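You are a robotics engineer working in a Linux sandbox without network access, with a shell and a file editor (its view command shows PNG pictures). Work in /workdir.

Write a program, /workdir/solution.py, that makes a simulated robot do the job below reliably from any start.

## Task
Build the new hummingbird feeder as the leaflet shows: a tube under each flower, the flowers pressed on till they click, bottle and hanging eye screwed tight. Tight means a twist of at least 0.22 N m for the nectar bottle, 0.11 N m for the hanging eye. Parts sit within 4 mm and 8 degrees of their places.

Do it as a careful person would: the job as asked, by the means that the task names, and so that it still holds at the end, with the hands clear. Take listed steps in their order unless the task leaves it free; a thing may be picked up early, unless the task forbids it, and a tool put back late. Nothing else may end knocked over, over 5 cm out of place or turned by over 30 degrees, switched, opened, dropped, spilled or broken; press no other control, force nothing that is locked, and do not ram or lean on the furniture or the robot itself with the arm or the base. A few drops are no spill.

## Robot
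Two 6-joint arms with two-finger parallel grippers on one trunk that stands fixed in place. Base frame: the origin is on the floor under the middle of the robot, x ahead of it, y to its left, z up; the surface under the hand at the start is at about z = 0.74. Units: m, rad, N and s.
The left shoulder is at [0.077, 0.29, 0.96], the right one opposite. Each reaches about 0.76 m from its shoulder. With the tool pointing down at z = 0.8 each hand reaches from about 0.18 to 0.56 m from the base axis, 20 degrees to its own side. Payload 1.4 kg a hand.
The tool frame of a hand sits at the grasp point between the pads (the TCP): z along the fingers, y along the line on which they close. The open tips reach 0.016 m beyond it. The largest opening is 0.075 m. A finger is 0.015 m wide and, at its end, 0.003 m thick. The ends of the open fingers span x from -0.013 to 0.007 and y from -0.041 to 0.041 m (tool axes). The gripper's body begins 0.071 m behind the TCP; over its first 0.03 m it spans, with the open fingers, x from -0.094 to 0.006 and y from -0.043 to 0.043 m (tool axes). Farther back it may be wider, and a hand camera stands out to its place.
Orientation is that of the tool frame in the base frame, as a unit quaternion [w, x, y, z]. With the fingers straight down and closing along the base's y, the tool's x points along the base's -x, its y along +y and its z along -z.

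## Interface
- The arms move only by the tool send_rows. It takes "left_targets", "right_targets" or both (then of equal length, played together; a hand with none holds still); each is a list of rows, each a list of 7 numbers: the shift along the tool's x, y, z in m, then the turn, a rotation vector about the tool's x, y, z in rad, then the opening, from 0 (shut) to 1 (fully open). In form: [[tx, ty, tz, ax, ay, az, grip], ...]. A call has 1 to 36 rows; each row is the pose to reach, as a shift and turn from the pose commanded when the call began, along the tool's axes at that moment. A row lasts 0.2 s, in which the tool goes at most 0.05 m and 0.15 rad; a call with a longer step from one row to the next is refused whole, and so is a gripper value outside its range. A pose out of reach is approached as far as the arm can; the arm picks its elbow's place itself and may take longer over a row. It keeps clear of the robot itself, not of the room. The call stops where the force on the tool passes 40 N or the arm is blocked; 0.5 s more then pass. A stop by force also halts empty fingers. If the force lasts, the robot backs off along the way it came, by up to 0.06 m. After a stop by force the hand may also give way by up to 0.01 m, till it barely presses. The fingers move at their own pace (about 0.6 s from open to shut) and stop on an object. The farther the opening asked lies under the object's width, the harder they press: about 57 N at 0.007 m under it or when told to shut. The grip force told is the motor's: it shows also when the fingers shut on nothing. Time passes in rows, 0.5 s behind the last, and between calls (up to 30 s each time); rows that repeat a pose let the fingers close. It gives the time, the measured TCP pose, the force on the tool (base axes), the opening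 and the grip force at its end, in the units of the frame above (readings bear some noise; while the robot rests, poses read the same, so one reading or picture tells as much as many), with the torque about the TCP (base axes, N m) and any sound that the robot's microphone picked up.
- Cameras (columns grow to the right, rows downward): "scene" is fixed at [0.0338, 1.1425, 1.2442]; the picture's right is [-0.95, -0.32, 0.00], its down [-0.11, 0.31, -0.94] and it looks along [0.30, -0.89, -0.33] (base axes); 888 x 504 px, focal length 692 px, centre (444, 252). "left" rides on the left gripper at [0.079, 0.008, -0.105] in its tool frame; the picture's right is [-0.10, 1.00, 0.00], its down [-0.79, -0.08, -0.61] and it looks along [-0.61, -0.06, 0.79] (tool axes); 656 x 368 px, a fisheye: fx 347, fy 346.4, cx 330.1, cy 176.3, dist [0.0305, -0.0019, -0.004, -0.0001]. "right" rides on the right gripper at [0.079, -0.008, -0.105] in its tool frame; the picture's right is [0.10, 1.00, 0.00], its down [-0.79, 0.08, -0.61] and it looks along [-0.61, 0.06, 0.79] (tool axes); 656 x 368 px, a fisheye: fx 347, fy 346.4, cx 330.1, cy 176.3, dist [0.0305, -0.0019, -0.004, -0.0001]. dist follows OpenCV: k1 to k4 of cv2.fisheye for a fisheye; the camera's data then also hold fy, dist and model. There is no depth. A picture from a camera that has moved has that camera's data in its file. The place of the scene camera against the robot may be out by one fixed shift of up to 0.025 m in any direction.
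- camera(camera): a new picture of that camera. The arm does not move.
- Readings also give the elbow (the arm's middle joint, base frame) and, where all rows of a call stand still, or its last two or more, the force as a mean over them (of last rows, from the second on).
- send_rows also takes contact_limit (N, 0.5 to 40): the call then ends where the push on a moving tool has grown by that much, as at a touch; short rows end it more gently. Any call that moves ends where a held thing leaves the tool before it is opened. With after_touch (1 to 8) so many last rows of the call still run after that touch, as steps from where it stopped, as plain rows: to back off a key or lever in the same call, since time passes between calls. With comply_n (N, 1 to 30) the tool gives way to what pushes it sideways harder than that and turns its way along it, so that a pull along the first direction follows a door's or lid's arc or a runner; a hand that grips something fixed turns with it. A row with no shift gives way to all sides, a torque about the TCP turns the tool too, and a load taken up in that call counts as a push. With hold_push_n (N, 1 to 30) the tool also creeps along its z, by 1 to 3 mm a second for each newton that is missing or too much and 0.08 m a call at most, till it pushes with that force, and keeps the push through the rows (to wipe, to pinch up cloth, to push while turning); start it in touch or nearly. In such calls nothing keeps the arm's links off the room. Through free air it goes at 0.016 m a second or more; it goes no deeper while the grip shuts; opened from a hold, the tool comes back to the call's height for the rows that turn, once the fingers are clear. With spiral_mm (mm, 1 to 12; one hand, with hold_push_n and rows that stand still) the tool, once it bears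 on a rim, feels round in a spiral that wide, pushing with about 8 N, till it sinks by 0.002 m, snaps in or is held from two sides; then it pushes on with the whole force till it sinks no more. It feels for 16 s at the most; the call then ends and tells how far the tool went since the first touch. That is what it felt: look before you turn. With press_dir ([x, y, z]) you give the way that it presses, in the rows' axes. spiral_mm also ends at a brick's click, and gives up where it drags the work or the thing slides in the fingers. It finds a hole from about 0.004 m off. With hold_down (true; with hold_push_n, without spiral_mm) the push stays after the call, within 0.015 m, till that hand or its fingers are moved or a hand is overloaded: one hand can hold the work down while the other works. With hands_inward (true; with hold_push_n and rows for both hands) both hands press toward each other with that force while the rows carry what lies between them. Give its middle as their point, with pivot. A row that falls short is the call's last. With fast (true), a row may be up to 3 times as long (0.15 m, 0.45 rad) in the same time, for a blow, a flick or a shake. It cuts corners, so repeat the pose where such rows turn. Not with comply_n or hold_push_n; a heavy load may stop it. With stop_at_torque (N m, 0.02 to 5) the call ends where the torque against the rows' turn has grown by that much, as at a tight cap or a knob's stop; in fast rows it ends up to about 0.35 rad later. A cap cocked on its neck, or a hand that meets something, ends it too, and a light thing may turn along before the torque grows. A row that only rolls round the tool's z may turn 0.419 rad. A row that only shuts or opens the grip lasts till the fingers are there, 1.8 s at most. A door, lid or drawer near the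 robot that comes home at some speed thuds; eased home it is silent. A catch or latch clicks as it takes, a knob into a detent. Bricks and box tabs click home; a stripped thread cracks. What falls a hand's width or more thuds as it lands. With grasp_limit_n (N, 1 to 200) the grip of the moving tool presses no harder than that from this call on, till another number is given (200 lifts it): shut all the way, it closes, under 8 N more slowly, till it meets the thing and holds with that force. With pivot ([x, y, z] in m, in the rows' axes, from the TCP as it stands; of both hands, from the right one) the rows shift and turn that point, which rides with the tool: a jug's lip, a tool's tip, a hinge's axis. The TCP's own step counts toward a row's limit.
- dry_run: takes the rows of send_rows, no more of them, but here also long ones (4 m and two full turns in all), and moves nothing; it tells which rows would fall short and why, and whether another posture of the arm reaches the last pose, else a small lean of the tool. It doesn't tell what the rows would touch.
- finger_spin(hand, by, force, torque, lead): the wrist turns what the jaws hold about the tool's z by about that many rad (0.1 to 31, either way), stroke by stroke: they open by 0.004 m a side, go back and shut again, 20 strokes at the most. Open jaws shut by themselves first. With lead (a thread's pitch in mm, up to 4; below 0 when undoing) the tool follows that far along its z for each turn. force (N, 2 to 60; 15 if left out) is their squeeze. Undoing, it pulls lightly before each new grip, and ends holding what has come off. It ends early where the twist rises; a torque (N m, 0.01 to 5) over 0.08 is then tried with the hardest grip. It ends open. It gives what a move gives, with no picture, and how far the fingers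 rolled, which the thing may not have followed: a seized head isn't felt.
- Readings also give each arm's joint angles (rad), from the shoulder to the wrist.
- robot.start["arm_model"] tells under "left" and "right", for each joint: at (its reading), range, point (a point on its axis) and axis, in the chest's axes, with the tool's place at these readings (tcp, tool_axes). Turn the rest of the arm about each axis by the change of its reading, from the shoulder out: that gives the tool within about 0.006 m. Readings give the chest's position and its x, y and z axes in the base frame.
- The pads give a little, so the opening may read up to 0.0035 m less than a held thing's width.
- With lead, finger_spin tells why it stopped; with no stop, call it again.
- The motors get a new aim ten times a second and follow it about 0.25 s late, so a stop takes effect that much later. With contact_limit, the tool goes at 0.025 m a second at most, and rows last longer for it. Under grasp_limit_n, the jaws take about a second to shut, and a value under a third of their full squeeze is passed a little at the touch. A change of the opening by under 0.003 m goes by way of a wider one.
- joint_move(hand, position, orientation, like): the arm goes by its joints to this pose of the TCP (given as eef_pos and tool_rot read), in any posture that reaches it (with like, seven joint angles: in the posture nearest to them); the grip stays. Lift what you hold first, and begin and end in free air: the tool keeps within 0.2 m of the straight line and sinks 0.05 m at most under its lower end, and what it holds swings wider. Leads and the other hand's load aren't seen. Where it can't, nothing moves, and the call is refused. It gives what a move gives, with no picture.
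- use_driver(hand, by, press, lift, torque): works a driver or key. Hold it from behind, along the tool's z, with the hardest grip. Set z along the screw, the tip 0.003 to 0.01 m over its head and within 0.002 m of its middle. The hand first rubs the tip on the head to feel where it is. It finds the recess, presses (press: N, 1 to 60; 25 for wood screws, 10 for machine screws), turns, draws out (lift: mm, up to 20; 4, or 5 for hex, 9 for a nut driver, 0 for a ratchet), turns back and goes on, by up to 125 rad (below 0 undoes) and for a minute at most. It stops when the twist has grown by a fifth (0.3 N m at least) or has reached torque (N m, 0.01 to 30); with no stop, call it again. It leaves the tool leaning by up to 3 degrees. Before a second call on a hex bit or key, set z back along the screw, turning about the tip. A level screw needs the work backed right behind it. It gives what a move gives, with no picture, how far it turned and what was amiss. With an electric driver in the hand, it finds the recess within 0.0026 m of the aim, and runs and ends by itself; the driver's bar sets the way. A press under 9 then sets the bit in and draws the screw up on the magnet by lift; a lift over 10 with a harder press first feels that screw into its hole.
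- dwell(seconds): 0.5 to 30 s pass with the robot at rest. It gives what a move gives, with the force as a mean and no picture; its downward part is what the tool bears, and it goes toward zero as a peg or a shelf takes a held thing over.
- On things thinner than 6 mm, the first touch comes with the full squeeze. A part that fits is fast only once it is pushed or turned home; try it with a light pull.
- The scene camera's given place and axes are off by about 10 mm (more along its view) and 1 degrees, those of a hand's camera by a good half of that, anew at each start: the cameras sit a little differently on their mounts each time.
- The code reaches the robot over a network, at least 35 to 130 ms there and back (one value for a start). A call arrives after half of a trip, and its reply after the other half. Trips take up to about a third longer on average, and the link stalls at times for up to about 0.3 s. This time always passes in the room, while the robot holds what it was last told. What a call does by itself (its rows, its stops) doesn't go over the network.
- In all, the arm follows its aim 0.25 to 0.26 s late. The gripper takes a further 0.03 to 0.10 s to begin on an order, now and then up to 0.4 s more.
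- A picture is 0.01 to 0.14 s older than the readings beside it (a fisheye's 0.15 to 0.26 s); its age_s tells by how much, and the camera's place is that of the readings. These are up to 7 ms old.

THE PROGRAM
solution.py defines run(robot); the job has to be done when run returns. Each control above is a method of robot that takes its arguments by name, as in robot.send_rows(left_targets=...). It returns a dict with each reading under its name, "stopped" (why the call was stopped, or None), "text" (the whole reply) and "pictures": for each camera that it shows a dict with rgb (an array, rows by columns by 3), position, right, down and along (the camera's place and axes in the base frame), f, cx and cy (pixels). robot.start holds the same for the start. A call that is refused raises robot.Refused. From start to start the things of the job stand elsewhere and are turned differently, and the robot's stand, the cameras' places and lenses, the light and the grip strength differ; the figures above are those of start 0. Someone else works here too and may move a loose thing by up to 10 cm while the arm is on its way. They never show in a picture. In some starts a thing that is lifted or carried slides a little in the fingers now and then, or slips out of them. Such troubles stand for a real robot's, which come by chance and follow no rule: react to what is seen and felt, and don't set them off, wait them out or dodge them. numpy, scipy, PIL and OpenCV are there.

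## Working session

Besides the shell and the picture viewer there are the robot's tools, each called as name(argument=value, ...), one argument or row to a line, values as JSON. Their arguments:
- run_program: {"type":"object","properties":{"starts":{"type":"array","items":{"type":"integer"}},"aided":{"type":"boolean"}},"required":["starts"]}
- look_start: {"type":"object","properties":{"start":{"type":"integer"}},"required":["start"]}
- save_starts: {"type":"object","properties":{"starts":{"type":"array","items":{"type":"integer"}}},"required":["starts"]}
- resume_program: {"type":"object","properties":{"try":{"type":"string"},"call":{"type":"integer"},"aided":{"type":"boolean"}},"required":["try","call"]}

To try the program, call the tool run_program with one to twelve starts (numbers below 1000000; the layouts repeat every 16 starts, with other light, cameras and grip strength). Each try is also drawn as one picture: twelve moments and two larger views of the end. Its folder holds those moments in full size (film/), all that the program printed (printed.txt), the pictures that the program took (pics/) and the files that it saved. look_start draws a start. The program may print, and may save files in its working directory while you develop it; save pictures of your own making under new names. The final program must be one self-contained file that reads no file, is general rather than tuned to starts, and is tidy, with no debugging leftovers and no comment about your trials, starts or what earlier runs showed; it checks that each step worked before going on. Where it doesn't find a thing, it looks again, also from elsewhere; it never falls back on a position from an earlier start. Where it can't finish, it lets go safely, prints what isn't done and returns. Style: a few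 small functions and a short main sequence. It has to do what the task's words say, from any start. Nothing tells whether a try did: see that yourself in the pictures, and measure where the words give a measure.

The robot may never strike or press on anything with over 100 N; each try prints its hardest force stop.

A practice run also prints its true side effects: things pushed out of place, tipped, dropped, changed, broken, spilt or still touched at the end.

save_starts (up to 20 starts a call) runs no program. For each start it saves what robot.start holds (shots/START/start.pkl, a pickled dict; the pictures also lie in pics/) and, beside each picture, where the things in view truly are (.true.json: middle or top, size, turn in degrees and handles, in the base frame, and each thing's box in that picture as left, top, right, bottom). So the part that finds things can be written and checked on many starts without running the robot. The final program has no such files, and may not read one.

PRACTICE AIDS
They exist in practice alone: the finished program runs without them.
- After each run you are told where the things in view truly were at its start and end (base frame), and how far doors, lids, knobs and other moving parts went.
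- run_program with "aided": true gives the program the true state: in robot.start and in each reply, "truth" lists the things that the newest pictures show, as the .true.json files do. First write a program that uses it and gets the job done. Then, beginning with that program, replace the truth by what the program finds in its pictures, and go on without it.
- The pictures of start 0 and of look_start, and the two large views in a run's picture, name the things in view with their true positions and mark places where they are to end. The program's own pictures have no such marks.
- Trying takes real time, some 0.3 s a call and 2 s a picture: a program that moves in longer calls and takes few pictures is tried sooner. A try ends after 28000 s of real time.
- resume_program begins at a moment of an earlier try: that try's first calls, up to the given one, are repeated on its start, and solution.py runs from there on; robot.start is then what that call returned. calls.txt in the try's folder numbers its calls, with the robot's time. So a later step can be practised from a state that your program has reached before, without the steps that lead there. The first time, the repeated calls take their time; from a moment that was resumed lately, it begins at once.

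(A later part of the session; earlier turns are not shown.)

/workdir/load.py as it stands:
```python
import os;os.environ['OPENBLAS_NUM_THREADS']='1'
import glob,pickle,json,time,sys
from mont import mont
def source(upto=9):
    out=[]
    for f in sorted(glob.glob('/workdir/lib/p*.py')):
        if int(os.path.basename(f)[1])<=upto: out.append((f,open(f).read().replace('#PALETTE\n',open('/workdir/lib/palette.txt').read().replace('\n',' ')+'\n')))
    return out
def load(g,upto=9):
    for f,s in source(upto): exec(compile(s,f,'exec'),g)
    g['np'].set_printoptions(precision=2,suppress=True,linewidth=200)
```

View /workdir/v/m.png

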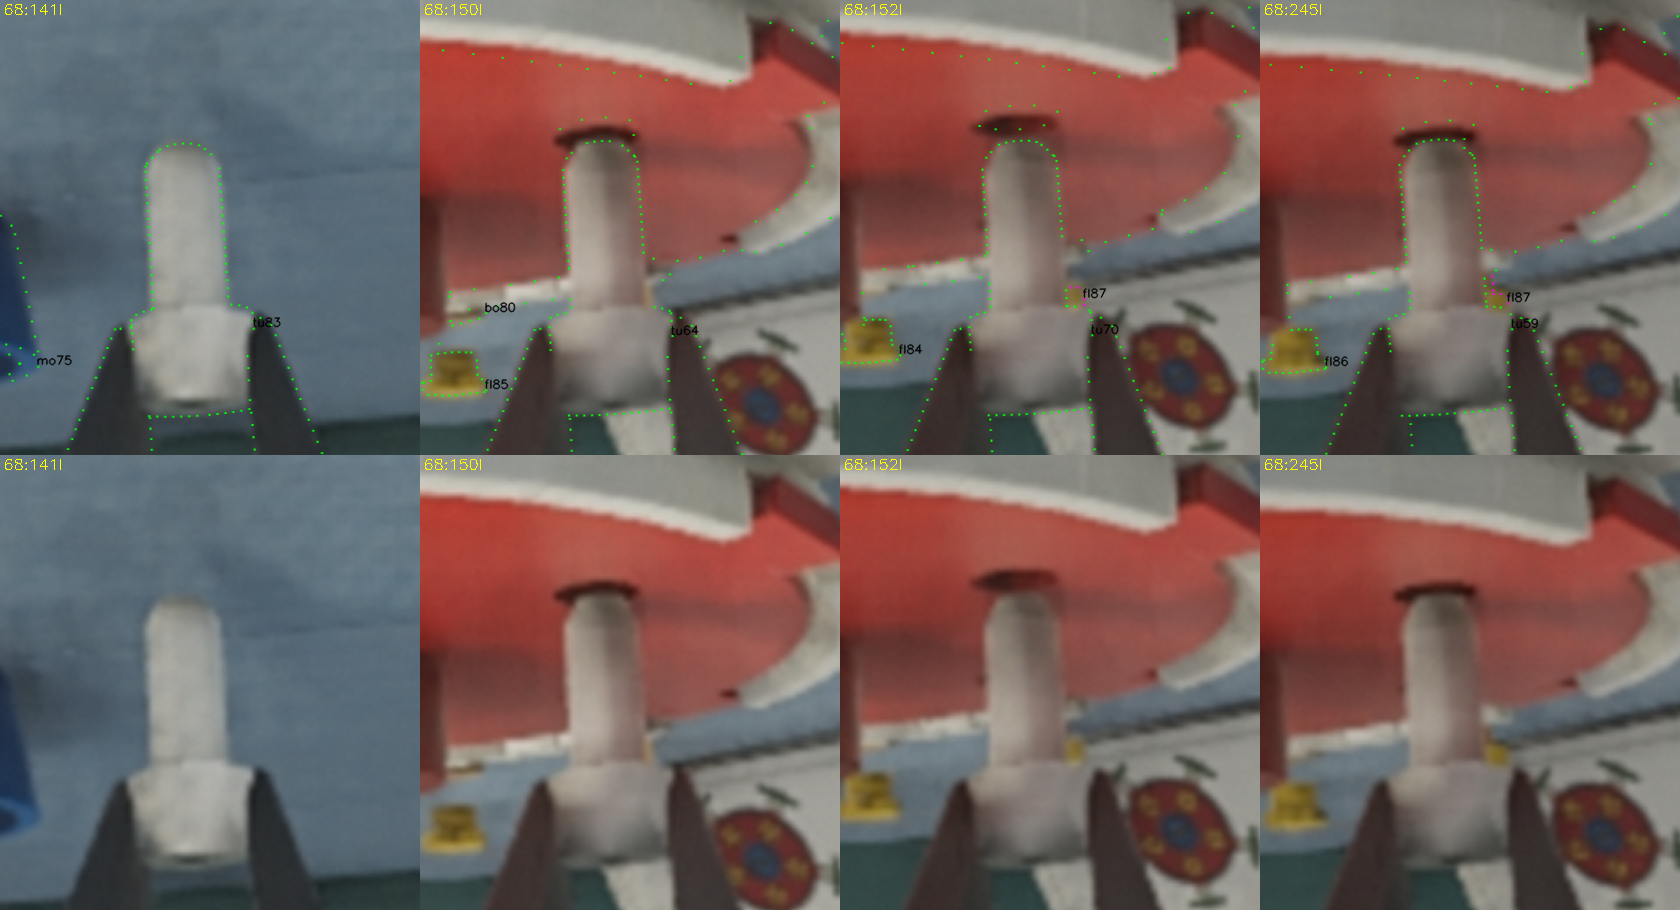

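```bash
cd /workdir && cat lib/p4_world.py
```

```text
# ---------------------------------------------------------------- what is where

# How many there are, the turn after which one looks the same (0: any), the tilts at which it can rest,
# and the patches by which it is spotted: colours, height on its axis and size in mm.
Kind = namedtuple('Kind', 'count period tilts patches')
KINDS = {
    'basin': Kind(1, 2 * pi / 5, (0,), [((WHITE,), 22, 150)]),
    'cover': Kind(1, 2 * pi / 5, (0,), [((RED,), 5, 115)]),
    'bottle': Kind(1, 0, (0, pi / 2, 1.2, 0.85), [((GLASS,), 60, 60), ((RED,), 99, 26), ((RED,), 6, 22)]),
    'moat': Kind(1, 0, (0, pi, 1.41), [((BLUE, NAVY), 13, 47)]),
    'ring': Kind(1, 0, (0,), [((BLACK,), 3, 26)]),
    'perch': Kind(5, pi, (0, 1.54), [((GREEN,), 33, 25)]),
    'rack': Kind(2, pi, (0,), [((WOOD, GREEN), 12, 110)]),
    'board': Kind(1, pi, (0,), [((WOOD,), 6, 95)]),
    'flower': Kind(5, 2 * pi / 5, (0, pi, 1.3), [((YELLOW,), 12, 26)]),
    'eye': Kind(1, pi, (0, 1.72), [((BRASS, YELLOW), 20, 20)]),
    'tube': Kind(5, 0, (0, 1.43, pi), [((WHITE,), 19, 16)]),
}
WOODEN = ('rack', 'board')
CELL, MAP_CORNER, MAP_CELLS = 0.005, np.array([0.1, -0.8]), (170, 320)
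MAP_POINTS = np.dstack([np.indices(MAP_CELLS).transpose(1, 2, 0) * CELL + MAP_CORNER, np.full(MAP_CELLS, TABLE_Z)])

# Spreads of a pose: shifts in mm, then turns in mrad.
STANDING, FALLEN = (3, 3, 0.1, 3, 3, 50), (3, 3, 2, 90, 90, 70)
IN_HAND, SEATED = (2, 2, 2, 40, 60, 40), (1.5, 1.5, 2, 20, 20, 30)
OFFSETS, PLAY = np.array([12, 15, 22, 40, 30, 45]) * MM, np.array([4, 3, 3, 5, 6, 6]) * MM
# In the middle of its workspace the tool's position reads about right, whatever the joints' offsets.
Q_MIDDLE = np.array([0, 0.3, 1.8, 1.05, 0, 0])
MIDDLE = {side: forward(side, Q_MIDDLE)[:3, 3] for side in SHOULDER}


def adjoint(origin, R=np.eye(3)):
    """Takes a shift and a turn about the origin, in the axes R, to a twist about the base's origin."""
    return np.block([[R, skew(origin) @ R], [0 * R, R]])


def spread(sigmas, pivot=(0, 0, 0)):
    root = adjoint(pivot) * np.array(sigmas) * MM
    return root @ root.T


def twisted(T, twist):
    return pose(T[:3, 3] + twist[:3] + np.cross(twist[3:], T[:3, 3]), rot(twist[3:]) @ T[:3, :3])


def tipped(kind, tilt, yaw):
    """The turn of a part that has tipped over toward a heading; a flower then lies on two petals and the eye flat."""
    return turn(z=yaw) @ turn(y=tilt) @ turn(z={'flower': pi / 5, 'eye': pi / 2}.get(kind, 0))


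def resting(kind, R, xy, floor=TABLE_Z):
    """The pose of a part that is turned by R and rests with its middle over xy."""
    return at(*(xy - R[:2, :3] @ MESH[kind].middle), floor - apply(R, MESH[kind].corners)[:, 2].min()) @ R


class Body:
    """A rigid thing whose pose on its parent (the table, a hand or the basin) is estimated."""

    def __init__(self, world, kind, parent, T, sigmas, doubt=1.0):
        self.world, self.kind, self.mesh = world, kind, MESH.get(kind)
        self.cells = world.enrol(self, 6)
        self.seen, self.missed, self.quality, self.credit, self.fast = False, False, 0.0, 0, False
        self.put(parent, T, sigmas, doubt)

    def put(self, parent, T, sigmas, doubt=1.0, pivot=None):
        """Set the pose anew; sigmas tell how far a nudge may move it, doubt how much of that it is off now."""
        self.parent, self.T = parent, T.copy()
        middle = T[:3, :3] @ self.mesh.middle if self.mesh else np.zeros(3)
        self.nudge = spread(sigmas, middle if pivot is None else pivot - T[:3, 3])
        if self.kind in KINDS and not KINDS[self.kind].period:
            spin = np.r_[0, 0, 0, T[:3, 2]]
            across = np.eye(6) - np.outer(spin, spin)
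            self.nudge = across @ self.nudge @ across
            x, y, _ = T[1, :3] if parent else np.cross([0, 0, 1], T[:3, 2]) @ T[:3, :3]
            self.T = T @ turn(z=np.arctan2(-x, y))
        self.world.P[self.cells] = self.world.P[:, self.cells] = 0
        self.loosen(doubt)

    def loosen(self, share):
        self.world.P[np.ix_(self.cells, self.cells)] += self.nudge * share ** 2

    def pose(self):
        return self.parent.pose() @ self.T if self.parent else self.T.copy()

    def middle(self):
        return apply(self.pose(), [self.mesh.middle])[0]

    def dots(self):
        return apply(self.pose(), self.mesh.dots)

    def motion(self):
        """The body's twist for each error in the estimate."""
        A = self.parent.motion() if self.parent else np.zeros((6, len(self.world.P)))
        A[:, self.cells] = adjoint(self.pose()[:3, 3], self.pose()[:3, :3] @ self.T[:3, :3].T)
        return A

    def correct(self, change):
        self.T = pose(self.T[:3, 3] + change[:3], rot(change[3:]) @ self.T[:3, :3])


class Hand:
    """Where a tool truly is: the joint readings plus their estimated offsets and play."""

    def __init__(self, world, side, q, offsets, mount):
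        self.world, self.side, self.q = world, side, q
        self.cells, self.error = world.enrol(self, 15), np.r_[offsets, np.zeros(9)]
        world.P[self.cells, self.cells] = np.r_[OFFSETS, PLAY, [0.003] * 3] ** 2
        self.camera = Body(world, 'camera', self, mount, (6, 4, 6, 8, 8, 8))
        self.parts = [Body(world, kind, self, np.eye(4), np.zeros(6)) for kind in ('finger', 'thumb', 'palm')]
        self.setbacks = []
        self.moved(q, FULL_OPENING)

    def read(self, reply):
        self.moved(read_joints(reply, self.side), reply[self.side + '_width'])

    def moved(self, q, width):
        travel, play, P = abs(q - self.q), self.cells[6:12], self.world.P
        kept = np.exp(-travel * [12, 1, 1, 6, 12, 12] - 0.3 * travel.sum() - 0.01)
        P[play] *= kept[:, None]
        P[:, play] *= kept
        P[play, play] += (1 - kept ** 2) * PLAY ** 2
        self.q, self.width = q, width
        self.correct(np.r_[np.zeros(6), self.error[6:12] * (kept - 1), np.zeros(3)])
        for finger, sign in zip(self.parts, (1, -1)):
            finger.put(self, at(y=sign * self.width / 2), (0.3, 1.5, 0.3, 10, 2, 2), 0.3)

    def pose(self):
        return self.T

    def true_pose(self, q):
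        return at(*self.shift) @ forward(self.side, q + self.error[:6] + self.error[6:12])

    def joints_for(self, T):
        return inverse(self.side, at(*-self.shift) @ T) - self.error[:6] - self.error[6:12]

    def motion(self):
        J, A = jacobian(self.side, self.q + self.error[:6], -self.shift), np.zeros((6, len(self.world.P)))
        A[:, self.cells] = np.c_[J, J, np.eye(6, 3)]
        A[:3, self.cells[:6]] -= jacobian(self.side, Q_MIDDLE + self.error[:6], MIDDLE[self.side] - self.shift)[:3]
        return A

    def correct(self, change):
        self.error += change
        self.shift = self.error[12:] + MIDDLE[self.side] - forward(self.side, Q_MIDDLE + self.error[:6])[:3, 3]
        self.T = self.true_pose(self.q)


class World:
    """One Kalman filter over both arms' errors and every thing's pose, fed by outlines in the pictures."""

    def __init__(self, start):
        self.reset([(side, read_joints(start, side), np.zeros(6), MOUNT[side]) for side in SHOULDER])

    def start_over(self):
        """Forget everything, but begin from what has been learnt of the arms."""
        self.reset([(side, hand.q, hand.error[:6], hand.camera.T) for side, hand in self.hands.items()])

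    def reset(self, hands):
        self.P, self.members, self.bare = np.zeros((280, 280)), [], np.zeros(MAP_CELLS, np.uint8)
        self.leeway = 0.0
        self.hands = {hand[0]: Hand(self, *hand) for hand in hands}

    def enrol(self, member, size):
        cells = np.setdiff1d(np.arange(len(self.P)), [cell for other in self.members for cell in other.cells])[:size]
        self.members.append(member)
        return cells

    def forget(self, body):
        self.members = [member for member in self.members if member is not body]

    def things(self, *kinds):
        return [body for body in self.members if isinstance(body, Body) and body.kind in (kinds or KINDS)]

    def observe(self, hand, picture, search=()):
        """Correct the estimate by a picture; also look in it for missing things of the kinds in search."""
        self.track(picture, hand, hand.parts[:2])
        for body in self.things():
            body.seen = body.missed = False
        self.track(picture, hand, [body for body in self.in_view(hand) if body.kind in KINDS])
        if search:
            for body in self.things(*search):
                self.reconsider(picture, hand, body)
            for kind in search:
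                self.discover(picture, hand, kind)
            self.map_table(picture, hand)

    def in_view(self, hand):
        view, shown = inv(hand.camera.pose()), []
        for body in self.things():
            if in_frame(project(apply(view @ body.pose(), body.mesh.corners))).any():
                shown.append(body)
        return shown + hand.parts

    def scene(self, hand, bodies):
        view = inv(hand.camera.pose())
        return [(body.mesh, view @ body.pose()) for body in bodies]

    def scene_without(self, hand, bodies):
        """All that may hide the bodies from the hand's camera or show behind them."""
        others = [body for body in self.in_view(hand) if body not in bodies]
        return self.scene(hand, others) + [(MESH['plate'], inv(hand.camera.pose()))]

    def track(self, picture, hand, bodies):
        if not bodies:
            return
        found = zip(bodies, contours(self.scene(hand, bodies), self.scene_without(hand, bodies)))
        for body, contour in sorted(found, key=lambda pair: -len(pair[1].points) * pair[0].mesh.radius):
            if len(contour.points) >= 12:
                self.follow(picture, hand, body, contour)

    def follow(self, picture, hand, body, contour):
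        """Fit one body; if it clearly lies farther off than the estimate allows, it has been nudged."""
        A = body.motion() - hand.camera.motion()
        expected, own = A @ self.P @ A.T, A[:, body.cells]
        match = picture.match(contour, body.pose(), hand.camera.pose(), expected + own @ body.nudge @ own.T)
        nudged = np.linalg.solve(np.eye(6) + match.weight @ expected, match.weight @ match.twist) @ match.twist > 25
        body.quality, body.seen = match.quality, match.quality > (0.58 if nudged else 0.43 if body.credit else 0.52)
        body.missed = not body.seen and len(contour.points) >= 30
        if body.seen:
            body.loosen(1.0 if nudged else 0.04)
            if not body.credit and not body.parent:
                free = body.cells[[0, 1, 2, 5]]
                self.P[free, free] += [0.1, 0.1, 1e-4 * (body.kind in ('bottle', 'eye')), 0.1 * (body.nudge[5, 5] > 1e-4)]
            body.credit = min(body.credit + (len(contour.points) >= 20), 2) or 1
            self.absorb(A, match.weight, match.pull)
        elif body.kind in KINDS:
            points = apply(inv(hand.camera.pose()) @ body.pose(), contour.points)
            gone = picture.belief(project(points) - 2 * contour.normals, contour.outside, contour.inside).mean() > 0.3
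            if (gone and norm(points[0]) < 0.33 + 3 * body.mesh.radius) or body.credit < 2:
                body.credit = max(body.credit - 1, 0)
            if not body.credit and not body.parent and not body.fast:
                self.forget(body)
        return match

    def absorb(self, A, weight, pull):
        PA = self.P @ A.T
        gain = PA @ inv(np.eye(len(A)) + weight @ A @ PA)
        self.P -= gain @ weight @ PA.T
        self.P = (self.P + self.P.T) / 2
        for member in self.members:
            member.correct(gain[member.cells] @ pull)

    def touch(self, body, host, gap):
        """Correct the estimate by a contact that was felt where it had a gap under the body's foot."""
        A = inv(adjoint(body.pose()[:3, 3]))[2:3] @ (body.motion() - host.motion())
        weight = np.array([[0.0006 ** -2]])
        self.absorb(A, weight, -gap * weight[0])

    def riders(self, parent):
        return [body for body in self.things() if body.parent is parent]

    def blobs(self, picture, hand, kind):
        """Viewing rays to the kind's patches that no known thing explains, each with the patch's height."""
        camera, unexplained = hand.camera.pose(), np.ones(SIZE[::-1], np.uint8)
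        for body in self.in_view(hand):
            for _, rings in PIECES[body.kind] if (body.kind in WOODEN) == (kind in WOODEN) else ():
                pixels = project(apply(inv(camera) @ body.pose(), rings.reshape(-1, 3) * MM))
                hull = cv2.convexHull(pixels.round().astype(np.int32))
                cv2.polylines(cv2.fillConvexPoly(unexplained, hull, 0), [hull], True, 0, 3)
        for colours, height, size in KINDS[kind].patches:
            tried = []
            for odds in (0.3, 3):
                mask = cv2.morphologyEx(picture.mask(colours, odds) & unexplained, cv2.MORPH_OPEN, np.ones((2, 2)))
                _, _, stats, centres = cv2.connectedComponentsWithStats(cv2.morphologyEx(mask, cv2.MORPH_CLOSE, np.ones((3, 3))))
                for area, ray in zip(stats[1:, 4], pixel_rays(centres[1:]) @ camera[:3, :3].T):
                    distance = (TABLE_Z + min(height, 50) * MM - camera[2, 3]) / min(ray[2], -1e-3)
                    x, y, _ = camera[:3, 3] + ray * distance
                    fits = 0.55 < np.sqrt(area) * distance / FOCAL[0] / (size * MM) < 1.6
                    if fits and area > 50 and 0.13 < x < 0.85 and abs(y) < 0.75 and all(norm(ray - r) > 0.01 for r in tried):
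                        tried.append(ray)
                        yield ray, height * MM

    def floor_under(self, kind, tilt, xy):
        if kind == 'perch' and tilt < 0.1:
            return TABLE_Z + 0.004
        for other in self.things('cover') + self.things('basin', *WOODEN) if MESH[kind].radius < 0.04 else ():
            top, (x, y, _) = other.mesh.corners.max(0), apply(inv(other.pose()), [[*xy, TABLE_Z]])[0]
            if other.kind in WOODEN and abs(x) < top[0] and abs(y) < top[1]:
                return TABLE_Z + top[2]
            if other.kind not in WOODEN and np.hypot(x, y) < 0.075:
                return other.pose()[2, 3] + 0.004
        return TABLE_Z

    def rest_on_ray(self, kind, R, eye, ray, height):
        """The pose, turned by R, that rests on what is under it and has the point at this height of its axis on the ray."""
        floor, T = TABLE_Z, resting(kind, R, 0, 0)
        point = apply(T, [[0, 0, height]])[0]
        for _ in range(2):
            xy = (eye + ray * (floor + point[2] - eye[2]) / ray[2] - point)[:2]
            floor = self.floor_under(kind, lean(T), xy)
        return at(*xy, floor) @ T

    def guesses(self, picture, camera, kind, tilt, ray, height):
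        period = KINDS[kind].period if tilt in (0, pi) else 2 * pi
        yaws = np.arange(0, period - 0.01, pi / 10) if period else [0]
        poses = np.array([self.rest_on_ray(kind, tipped(kind, tilt, yaw), camera[:3, 3], ray, height) for yaw in yaws])
        likeness = picture.likeness(MESH[kind], inv(camera) @ poses)
        return [poses[k] for k in np.argsort(-likeness)[:4] if likeness[k] > 0.3]

    def best_fit(self, picture, hand, mesh, poses, sigmas, gone=()):
        """Fit rough guesses to the picture, keep refining the best, and give its quality and pose."""
        camera, others = hand.camera.pose(), ()
        A = inv(adjoint(poses[0][:3, 3])) @ hand.camera.motion()
        sigmas = np.hypot(sigmas, np.sqrt(np.diag(A @ self.P @ A.T)) / MM)
        for scale, keep in ((1.0, 3), (0.5, 1), (0.25, 1)):
            fits = []
            for T in poses:
                contour, = contours([(mesh, inv(camera) @ T)], others)
                if len(contour.points) >= 16 and norm(contour.normals.mean(0)) < 0.5:
                    middle = apply(T, [mesh.middle])[0]
                    doubt = spread([3 + 200 * mesh.radius] * 2 + [1, *sigmas[3:5], 200], middle)
                    doubt[:3, :3] += np.outer(*[unit(middle - camera[:3, 3]) * sigmas[2] * MM] * 2)
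                    match = picture.match(contour, T, camera, doubt * scale ** 2)
                    fits.append((match.strict_quality, twisted(T, match.twist)))
            fits = sorted(fits, key=lambda fit: -fit[0])[:keep]
            if not fits or fits[0][0] < 0.25:
                return 0, None
            poses, others = [T for _, T in fits], self.scene_without(hand, gone)
        return fits[0]

    def discover(self, picture, hand, kind):
        for ray, height in self.blobs(picture, hand, kind) if self.lacks(kind) else ():
            T, tilt = self.identify(picture, hand, kind, ray, height, 0.55) if self.lacks(kind) else (None, 0)
            if T is not None:
                self.admit(picture, hand, kind, T, tilt)

    def identify(self, picture, hand, kind, ray, height, least, gone=()):
        """The best resting pose of a kind on a ray and its tilt, if it fits that well; from afar, standing is given more credit."""
        best, camera = (least, None, 0), hand.camera.pose()
        for tilt in KINDS[kind].tilts:
            poses = self.guesses(picture, camera, kind, tilt, ray, height) if best[0] < 0.85 else []
            if poses:
                quality, T = self.best_fit(picture, hand, MESH[kind], poses, FALLEN if tilt % pi else STANDING, gone)
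                handicap = max(0.08, 0.008 * norm((poses[0] - camera)[:3, 3]) / MESH[kind].radius) * bool(tilt)
                best = max(best, (quality - handicap, T, tilt), key=lambda fit: fit[0])
        return best[1:]

    def reconsider(self, picture, hand, body):
        """From some sides a fallen part looks like a standing one: replace it if it fits better the other way."""
        if body.seen and not body.parent and len(KINDS[body.kind].tilts) > 1 and body.quality < 0.7 + 0.2 * (lean(body.T) > 0.5):
            ray = body.middle() - hand.camera.pose()[:3, 3]
            T, tilt = self.identify(picture, hand, body.kind, ray, body.mesh.middle[2], body.quality, [body])
            if T is not None and abs(tilt - lean(body.T)) > 0.5:
                body.credit = 0
                self.forget(body)
                self.admit(picture, hand, body.kind, T, tilt)

    def relocate(self, picture, hand, basin):
        """Look for a basin that may have been moved or turned, with all that it carries, around where it was."""
        parts, view = [basin] + self.riders(basin), inv(hand.camera.pose())
        layout = [(body.kind, inv(basin.T) @ body.pose()) for body in parts]

        def likeliest(T, steps, yaws, layout, bonus=0):
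            poses = np.array([at(x, y) @ T @ turn(z=yaw) for x, y, yaw in product(steps, steps, yaws)])
            return poses[np.argmax(sum(picture.likeness(MESH[kind], view @ poses @ own) for kind, own in layout) + bonus)]

        T = likeliest(basin.T, np.linspace(-0.12, 0.12, 25), [0], [part for part in layout if part[0] == 'cover'] or layout)
        T = likeliest(T, np.linspace(-0.016, 0.016, 9), np.linspace(-0.6, 0.6, 13), layout)
        whole = Mesh([(colours, apply(own, rings * MM) / MM) for kind, own in layout for colours, rings in PIECES[kind]])
        quality, T = self.best_fit(picture, hand, whole, [T @ turn(z=yaw) for yaw in (0, -0.4, 0.4)], STANDING, parts)
        if quality > 0.4:
            T = at(*T[:2, 3], TABLE_Z) @ turn(z=heading(basin.T) + wrap(heading(T) - heading(basin.T), 2 * pi / 5))
            basin.put(None, T, STANDING)
            basin.credit = 0
            self.track(picture, hand, [basin])
            basin.T = likeliest(basin.T, [0], np.arange(5) * 2 * pi / 5, layout, 0.25 * np.eye(5)[0])
            self.track(picture, hand, parts)
        note('  relocated', quality, basin.T[:2, 3], '%.0f' % np.degrees(heading(basin.T)))

    def refit(self, picture, hand, body):
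        """Look for a held part that has slid or swung in the fingers."""
        poses = [hand.T @ at(*PADS) @ turn(y=angle) @ at(*-PADS) @ body.T for angle in np.linspace(-1.2, 1.2, 9)]
        quality, T = self.best_fit(picture, hand, body.mesh, poses, FALLEN, [body])
        if quality > 0.45:
            body.put(hand, inv(hand.T) @ T, IN_HAND, 1.0, PADS)
            self.track(picture, hand, [body])

    def probe(self, picture, hand, kind, parent, T):
        """Admit a missing part if the picture clearly shows one at this pose."""
        if self.lacks(kind) and self.vacant(kind, T):
            body = Body(self, kind, parent, inv(parent.pose()) @ T, SEATED)
            self.track(picture, hand, [body])
            if body.quality < 0.7:
                self.forget(body)

    def vacant(self, kind, T):
        return all(norm((other.pose() - T)[:3, 3]) > 0.013 for other in self.things(kind))

    def lacks(self, kind):
        return len(self.things(kind)) < KINDS[kind].count

    def admit(self, picture, hand, kind, T, tilt):
        middle, eye = apply(T, [MESH[kind].middle])[0], hand.camera.pose()[:3, 3]
        R = pose(R=T[:3, :3]) if tilt % pi else turn(z=heading(T @ turn(y=-tilt))) @ turn(y=tilt)
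        T = self.rest_on_ray(kind, R, eye, middle - eye, MESH[kind].middle[2])
        if self.vacant(kind, T):
            self.track(picture, hand, [Body(self, kind, None, T, FALLEN if tilt % pi else STANDING)])

    def map_table(self, picture, hand):
        """Mark the places where the bare table shows."""
        pixels = project(apply(inv(hand.camera.pose()), MAP_POINTS)).astype('f')
        table = cv2.erode(picture.mask([TABLE], 1), np.ones((3, 3)))
        self.bare |= cv2.morphologyEx(cv2.remap(table, pixels, None, cv2.INTER_NEAREST), cv2.MORPH_OPEN, np.ones((3, 3)))
```

```bash
cd /workdir && sed -n 1,151p lib/p2_shapes.py | cut -c1-170
```

```text
# ---------------------------------------------------------------- shapes (drawn in mm)

TABLE, WHITE, RED, YELLOW, GREEN, BLACK, BLUE, NAVY, BRASS, WOOD, GREY, GLASS, STEEL, SHADE, HIDDEN = range(15)
FIVE = [turn(z=k * 2 * pi / 5) for k in range(5)]


def arc(r, start=0.0, end=2 * pi, n=24):
    a = np.linspace(start, end, n, endpoint=abs(end - start) < 2 * pi)
    return np.c_[np.cos(a), np.sin(a)] * np.reshape(r, (-1, 1))


def rect(x0, x1, half):
    return np.array([[x0, -half], [x1, -half], [x1, half], [x0, half]], float)


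def loft(colours, levels, T=np.eye(4)):
    """A surface through (outline, height) levels, with one colour or one for each band."""
    rings = np.array([np.c_[outline, np.full(len(outline), z)] for outline, z in levels])
    return np.broadcast_to(colours, len(levels) - 1), apply(T, rings)


def lathe(colours, profile, T=np.eye(4), n=24):
    return loft(colours, [(arc(r, n=n), z) for r, z in profile], T)


def slab(colour, outline, bottom, top, T=np.eye(4), hole=None):
    """A prism, with a dark hole in its top if one is given."""
    middle = outline * 0 + (outline if hole is None else hole).mean(0)
    levels = [(middle, bottom), (outline, bottom), (outline, top)]
    if hole is None:
        return loft(colour, levels + [(middle, top)], T)
    return loft([colour] * 3 + [SHADE], levels + [(hole, top), (middle, top)], T)


def basin_pieces():
    lip = np.vstack([arc(77.5, 0.16, 1.097, 8), arc(73.5, 1.097, 0.16, 8)])
    return [lathe([SHADE, SHADE, WHITE, WHITE, WHITE, WHITE],
                  [(0, 0), (60, 0), (72.6, 13), (78, 28), (65.8, 28), (60, 5), (0, 5)], n=50),
            slab(WHITE, arc(9), 0, 65),
            *[slab(WHITE, rect(68, 112.7, 10.9), 0, 20.5, T, rect(100.4, 107.3, 6.5)) for T in FIVE],
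            *[slab(WHITE, lip, 28, 34, T) for T in FIVE]]


def cover_pieces():
    edge = np.array([[30], [45], [58]]) * [np.cos(pi / 5), -np.sin(pi / 5)]
    half = np.vstack([[[15, -1]], arc(15, -pi / 5, 0, 1), edge, arc(71.4, -pi / 5, -0.136, 5), [[79.3, -9.7]]])
    sector = np.vstack([half, [[79.3, 0]], half[::-1] * [1, -1]])
    hole = unit(sector - [50, 0]) * 5 + [50, 0]
    return [slab(RED, sector, 0, 3, T, hole) for T in FIVE] + [slab(RED, arc(18.8), 0, 22, hole=arc(10.5))]


def flower_pieces():
    a = wrap(np.arange(40) * pi / 20, 2 * pi / 5)
    petals = arc(9.2 * np.cos(a) + np.sqrt(6.8 ** 2 - (9.2 * np.sin(a)) ** 2), n=40)
    rings = [(arc(r, n=40), z) for r, z in ((0, 0), (7.5, 0), (11.2, 0), (11.2, 12.5))]
    return [loft([SHADE] + [YELLOW] * 5 + [RED],
                 rings + [(petals, 12.5), (petals, 18), (arc(3.8, n=40), 18), (petals * 0, 18.5)])]


def finger_pieces(sign):
    levels = [(-60, -90, 2, 25.74), (-47.88, -69.91, 1.8, 22.76), (-11.38, -29.31, 0.85, 7.58),
              (1.96, -17.19, 0.06, 5.18), (15.59, -5.05, 0.07, 2.77), (15.59, 6, 1, 1)]
    return [loft(GREY, [(np.array([[back, inner], [6, inner], [6, outer], [back, inner + 1]])[::sign] * [1, sign], z)
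                        for z, back, inner, outer in levels])]


PIECES = {
    'basin': basin_pieces(),
    'cover': cover_pieces(),
    'flower': flower_pieces(),
    'tube': [lathe(WHITE, [(0, 0), (2.8, 0), (4.45, 1.8), (4.45, 20), (7.15, 20.5), (7.15, 31.5), (0, 31.7)], n=20)],
    'perch': [slab(GREEN, rect(-2.5, 2.5, 6.15), 0, 36),
              slab(GREEN, arc(3.85, n=16), -28, 28, at(z=37.4) @ turn(x=pi / 2))],
    'ring': [lathe(BLACK, [(14, 0), (17.9, 0), (17.9, 6.8), (10.25, 6.8), (10.25, 0), (14, 0)])],
    'bottle': [lathe([RED] * 3 + [GLASS] * 4 + [RED] * 2 + [STEEL] * 2,
                     [(0, 0), (16, 0), (16, 14), (15.4, 14), (28, 33), (28, 91.5), (22, 97.5), (19.5, 97.5),
                      (19.5, 100), (2.8, 100), (2.8, 134.5), (0, 134.5)])],
    'moat': [lathe([BLUE, NAVY, BLUE, NAVY, NAVY, NAVY, BLUE, NAVY],
                   [(3.7, 0), (22.1, 0), (25.8, 23.4), (22.3, 23.4), (19, 3), (6.9, 3), (6.9, 26.5), (3.7, 26.5), (3.7, 0)])],
    'eye': [lathe(BRASS, [(0, 0), (7.4, 0), (7.4, 12), (0, 12)], n=16),
            lathe(BRASS, np.vstack([arc(2.5, n=10), arc(2.5, n=10)[:2]]) + [11.6, 0], at(z=26.3) @ turn(x=pi / 2))],
    'rack': [slab(WOOD, rect(-22, 22, 115.6), 0, 17.5)],
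    'board': [slab(WOOD, rect(-34.8, 34.8, 74.3), 0, 11)],
    'finger': finger_pieces(1),
    'thumb': finger_pieces(-1),
    'palm': [slab(HIDDEN, rect(-94, 9, 70), -100, -56)],
    'plate': [slab(HIDDEN, rect(0, 166, 460), 810, 865)],
}


class Mesh:
    """Coloured quads, the edges between them, and dots spread over the surface."""

    def __init__(self, pieces):
        corners, quads, colours, edges = [], [], [], []
        for colour, rings in pieces:
            levels, n = rings.shape[:2]
            a = sum(map(len, corners)) + np.arange(levels * n).reshape(-1, n)
            f = sum(map(len, quads)) + np.arange((levels - 1) * n).reshape(-1, n)
            b = np.roll(a, -1, 1)
            corners.append(rings.reshape(-1, 3) * MM)
            quads.append(np.stack([a[:-1], b[:-1], b[1:], a[1:]], -1).reshape(-1, 4))
            colours.append(np.repeat(colour, n))
            edges.append(np.stack([a[1:-1], b[1:-1], f[:-1], f[1:]], -1).reshape(-1, 4))
            edges.append(np.stack([a[:-1], a[1:], np.roll(f, 1, 1), f], -1).reshape(-1, 4))
        self.corners, self.quads, self.colours, self.edges = map(np.concatenate, (corners, quads, colours, edges))
        q = self.corners[self.quads]
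        self.normals, self.centres = np.cross(q[:, 2] - q[:, 0], q[:, 3] - q[:, 1]), q.mean(1)
        self.middle = (self.corners.min(0) + self.corners.max(0)) / 2 * [0, 0, 1]
        self.radius, self.girth = norm(self.corners - self.middle, axis=1).max(), norm(self.corners[:, :2], axis=1).max()
        area, rng = norm(self.normals, axis=1), np.random.default_rng(0)
        quad = rng.choice(len(q), 20000, p=area / area.sum())
        u, v = np.clip(rng.uniform(-0.15, 1.15, (2, len(quad), 1)), 0, 1)
        dots = (q[quad, 0] * u + q[quad, 1] * (1 - u)) * v + (q[quad, 3] * u + q[quad, 2] * (1 - u)) * (1 - v)
        thinned = np.sort(np.unique(dots // min(0.005, self.radius / 6), axis=0, return_index=True)[1])
        self.dots, self.dot_quads = dots[thinned], quad[thinned]

    def facing(self, T):
        """Which quads face a camera that sees the mesh at pose T."""
        return ((self.centres + T[:3, 3] @ T[:3, :3]) * self.normals).sum(1) < -1e-15

    def cast(self, T, rays):
        """Depth and colour where the camera's rays meet the mesh."""
        depth, colour = np.full(len(rays), np.inf), np.zeros(len(rays))
        V = apply(T, self.corners)
        axis = unit(V.mean(0))
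        near, front = np.flatnonzero(rays @ axis >= (unit(V) @ axis).min()), self.facing(T)
        if len(near) and front.any():
            a, b, c = V[np.vstack([self.quads[front][:, :3], self.quads[front][:, [0, 2, 3]]])].transpose(1, 0, 2)
            sides = np.cross([b, c, a], [c, a, b])
            volume = (a * sides[0]).sum(1)
            real = volume < -1e-15
            u, v, w = rays[near].astype('f') @ (sides[:, real] / volume[real, None]).astype('f').transpose(0, 2, 1)
            nearness = (u + v + w) * (np.minimum(np.minimum(u, v), w) >= -1e-3)
            depth[near] = 1 / np.maximum(nearness.max(1), 1e-9)
            colour[near] = np.tile(self.colours[front], 2)[real][nearness.argmax(1)]
        return depth, colour

    def contour(self, T):
        """Evenly spread points on silhouettes and colour borders, and the edges' directions there."""
        front, (i, j, f, g) = self.facing(T), self.edges.T
        chosen = (front[f] != front[g]) | (front[f] & (self.colours[f] != self.colours[g]))
        a, b = self.corners[i[chosen]], self.corners[j[chosen]]
        ends = np.r_[0, np.cumsum(np.minimum(norm(project(apply(T, a)) - project(apply(T, b)), axis=1), 300))]
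        step = np.clip(np.sqrt(ends[-1]) / 7, 2, 8)
        where = np.interp(np.arange(step / 2, ends[-1], step), ends, np.arange(len(ends)))
        a, b = a[where.astype(int)], b[where.astype(int)]
        return a + (b - a) * (where % 1)[:, None], unit(b - a)


MESH = {kind: Mesh(pieces) for kind, pieces in PIECES.items()}
```

```bash
cd /workdir && cat fake.py fk.sh && grep -E "PICK bottle|SET|lies|MISH" runs/025_start66/log.txt | sed -n 1,40p | cut -c1-130
```

```text
# offline logic test: ideal robot, everything seen where it is thought to be.  fake.py STATE kinds...
from load import *
load(globals());exec(open('lib/dbg.py').read())
os.makedirs('/tmp/fk',exist_ok=True);os.chdir('/tmp/fk');G.log=sys.stdout
def checkpoint(*a): pass
_note=note
def note(*a):
    if not a[0].startswith('  ') or os.environ.get('V'): _note(*a)
def send(self,C,opening=None,**o):
    G.calls+=1;G.t=time.process_time();assert np.isfinite(C).all()
    if opening is not None: self.opening=opening
    n=sys._getframe(1);name=n.f_code.co_name;h=self.hand;q=h.q;w=self.opening;r={'stopped':None,self.side+'_ft_torque':[0,0,0]}
    if name=='follow':
        P=n.f_locals['path'];q=P[-1]
        if slack(P).min()<0: _note('limit',sys._getframe(2).f_code.co_name,sys._getframe(3).f_code.co_name)
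        g=min(hand_gap(forward(h.side,p),h.width,ROBOT) for p in P)
        if g<0.012: _note('SELF',g,sys._getframe(2).f_code.co_name,sys._getframe(3).f_code.co_name)
        if n.f_locals['twist']: r[self.side+'_ft_torque'][2]=1
        if n.f_locals['push']>5 and self.load.kind=='flower': self.clicks+=1
        if o:
            b=self.load;b.turned=getattr(b,'turned',0)+abs(P[-1,5]-P[0,5]);r['stopped']=b.turned>19 and 'torque'
    if name=='shake': q=q+np.r_[0,0,0,n.f_locals['change']]
    if w==0: w=G.w
    self.command=q+self.sag;h.moved(q,w);return r
def look(self,search=()):
    for b in self.world.things(): b.seen=True;b.q=b.quality=1;b.credit=2
_g=Builder.grasp
def grasp(self,arm,plan,d): G.w=plan.grasp.width;_g(self,arm,plan,d)
Arm.send,Arm.look,Builder.grasp=send,look,grasp
Arm.rest=World.observe=World.probe=World.discover=lambda *a:None
class Rb:
    class Refused(Exception): pass
if __name__=='__main__':
    b=restore(sys.argv[1],Rb);build(b,sys.argv[2:] or PLACES)
# compact offline plan listing
for s in "$@"; do echo "== $s"; python fake.py "${RUN:-018}_start$s/state*survey*" 2>&1 | awk '/PICK/{k=$3;sub(/\(.*/,"",k);c=$0;sub(/.*cost /,"",c); if(c+0>1.6||/TABLE/||(k=="perch"&&/w8/)){print;p=1}else p=0;next} /FIT/{if(p)print;next} {print}' | cut -c1-120; done
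232 t353 SET [395.0 -15.0] lean 0 left tilt 19 r457 q3 1.58 q5 -0.1 q6 -0.1
246 t376   lies basin(379 4 773 l0 h3 c2)
388 t572 MISHAP the flower does not show where it was
664 t996 PICK bottle(608 -94 766 l89 h84 c2) right tilt -14 w56 o75 cost 4.6 TO TABLE
680 t1024 SET [461.8 -261.7] lean 89 right tilt -14 r422 q3 1.95 q5 -0.2 q6 1.8
689 t1039   lies bottle(468 -196 767 l89 h83 c2)
689 t1039 PICK bottle(468 -196 767 l89 h83 c2) right tilt -7 w56 o75 cost 3.2 TO TABLE
700 t1053 SET [441.9 -291.7] lean 89 right tilt -7 r398 q3 1.72 q5 -0.1 q6 1.8
709 t1064   lies bottle(450 -226 767 l89 h83 c2)
709 t1064 PICK bottle(450 -226 767 l89 h83 c2) right tilt -21 w56 o75 cost 2.9 TO TABLE
722 t1084 SET [435.0 -190.0] lean 0 right tilt 68 r381 q3 2.68 q5 -0.4 q6 -0.1
731 t1101 MISHAP the bottle does not show where it was
735 t1112 PICK bottle(455 -124 767 l90 h21 c1) right tilt 0 w56 o69 cost 6.6 TO TABLE
747 t1130 SET [435.0 -117.8] lean 90 right tilt 0 r391 q3 1.72 q5 -0.0 q6 1.8
756 t1144   lies bottle(439 -184 767 l92 h-90 c2)
756 t1144 PICK bottle(439 -184 767 l92 h-90 c2) right tilt 56 w56 o75 cost 2.0 
855 t1331 MISHAP the fingers did not get round the bottle
907 t1424 MISHAP the moat does not show where it was
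```

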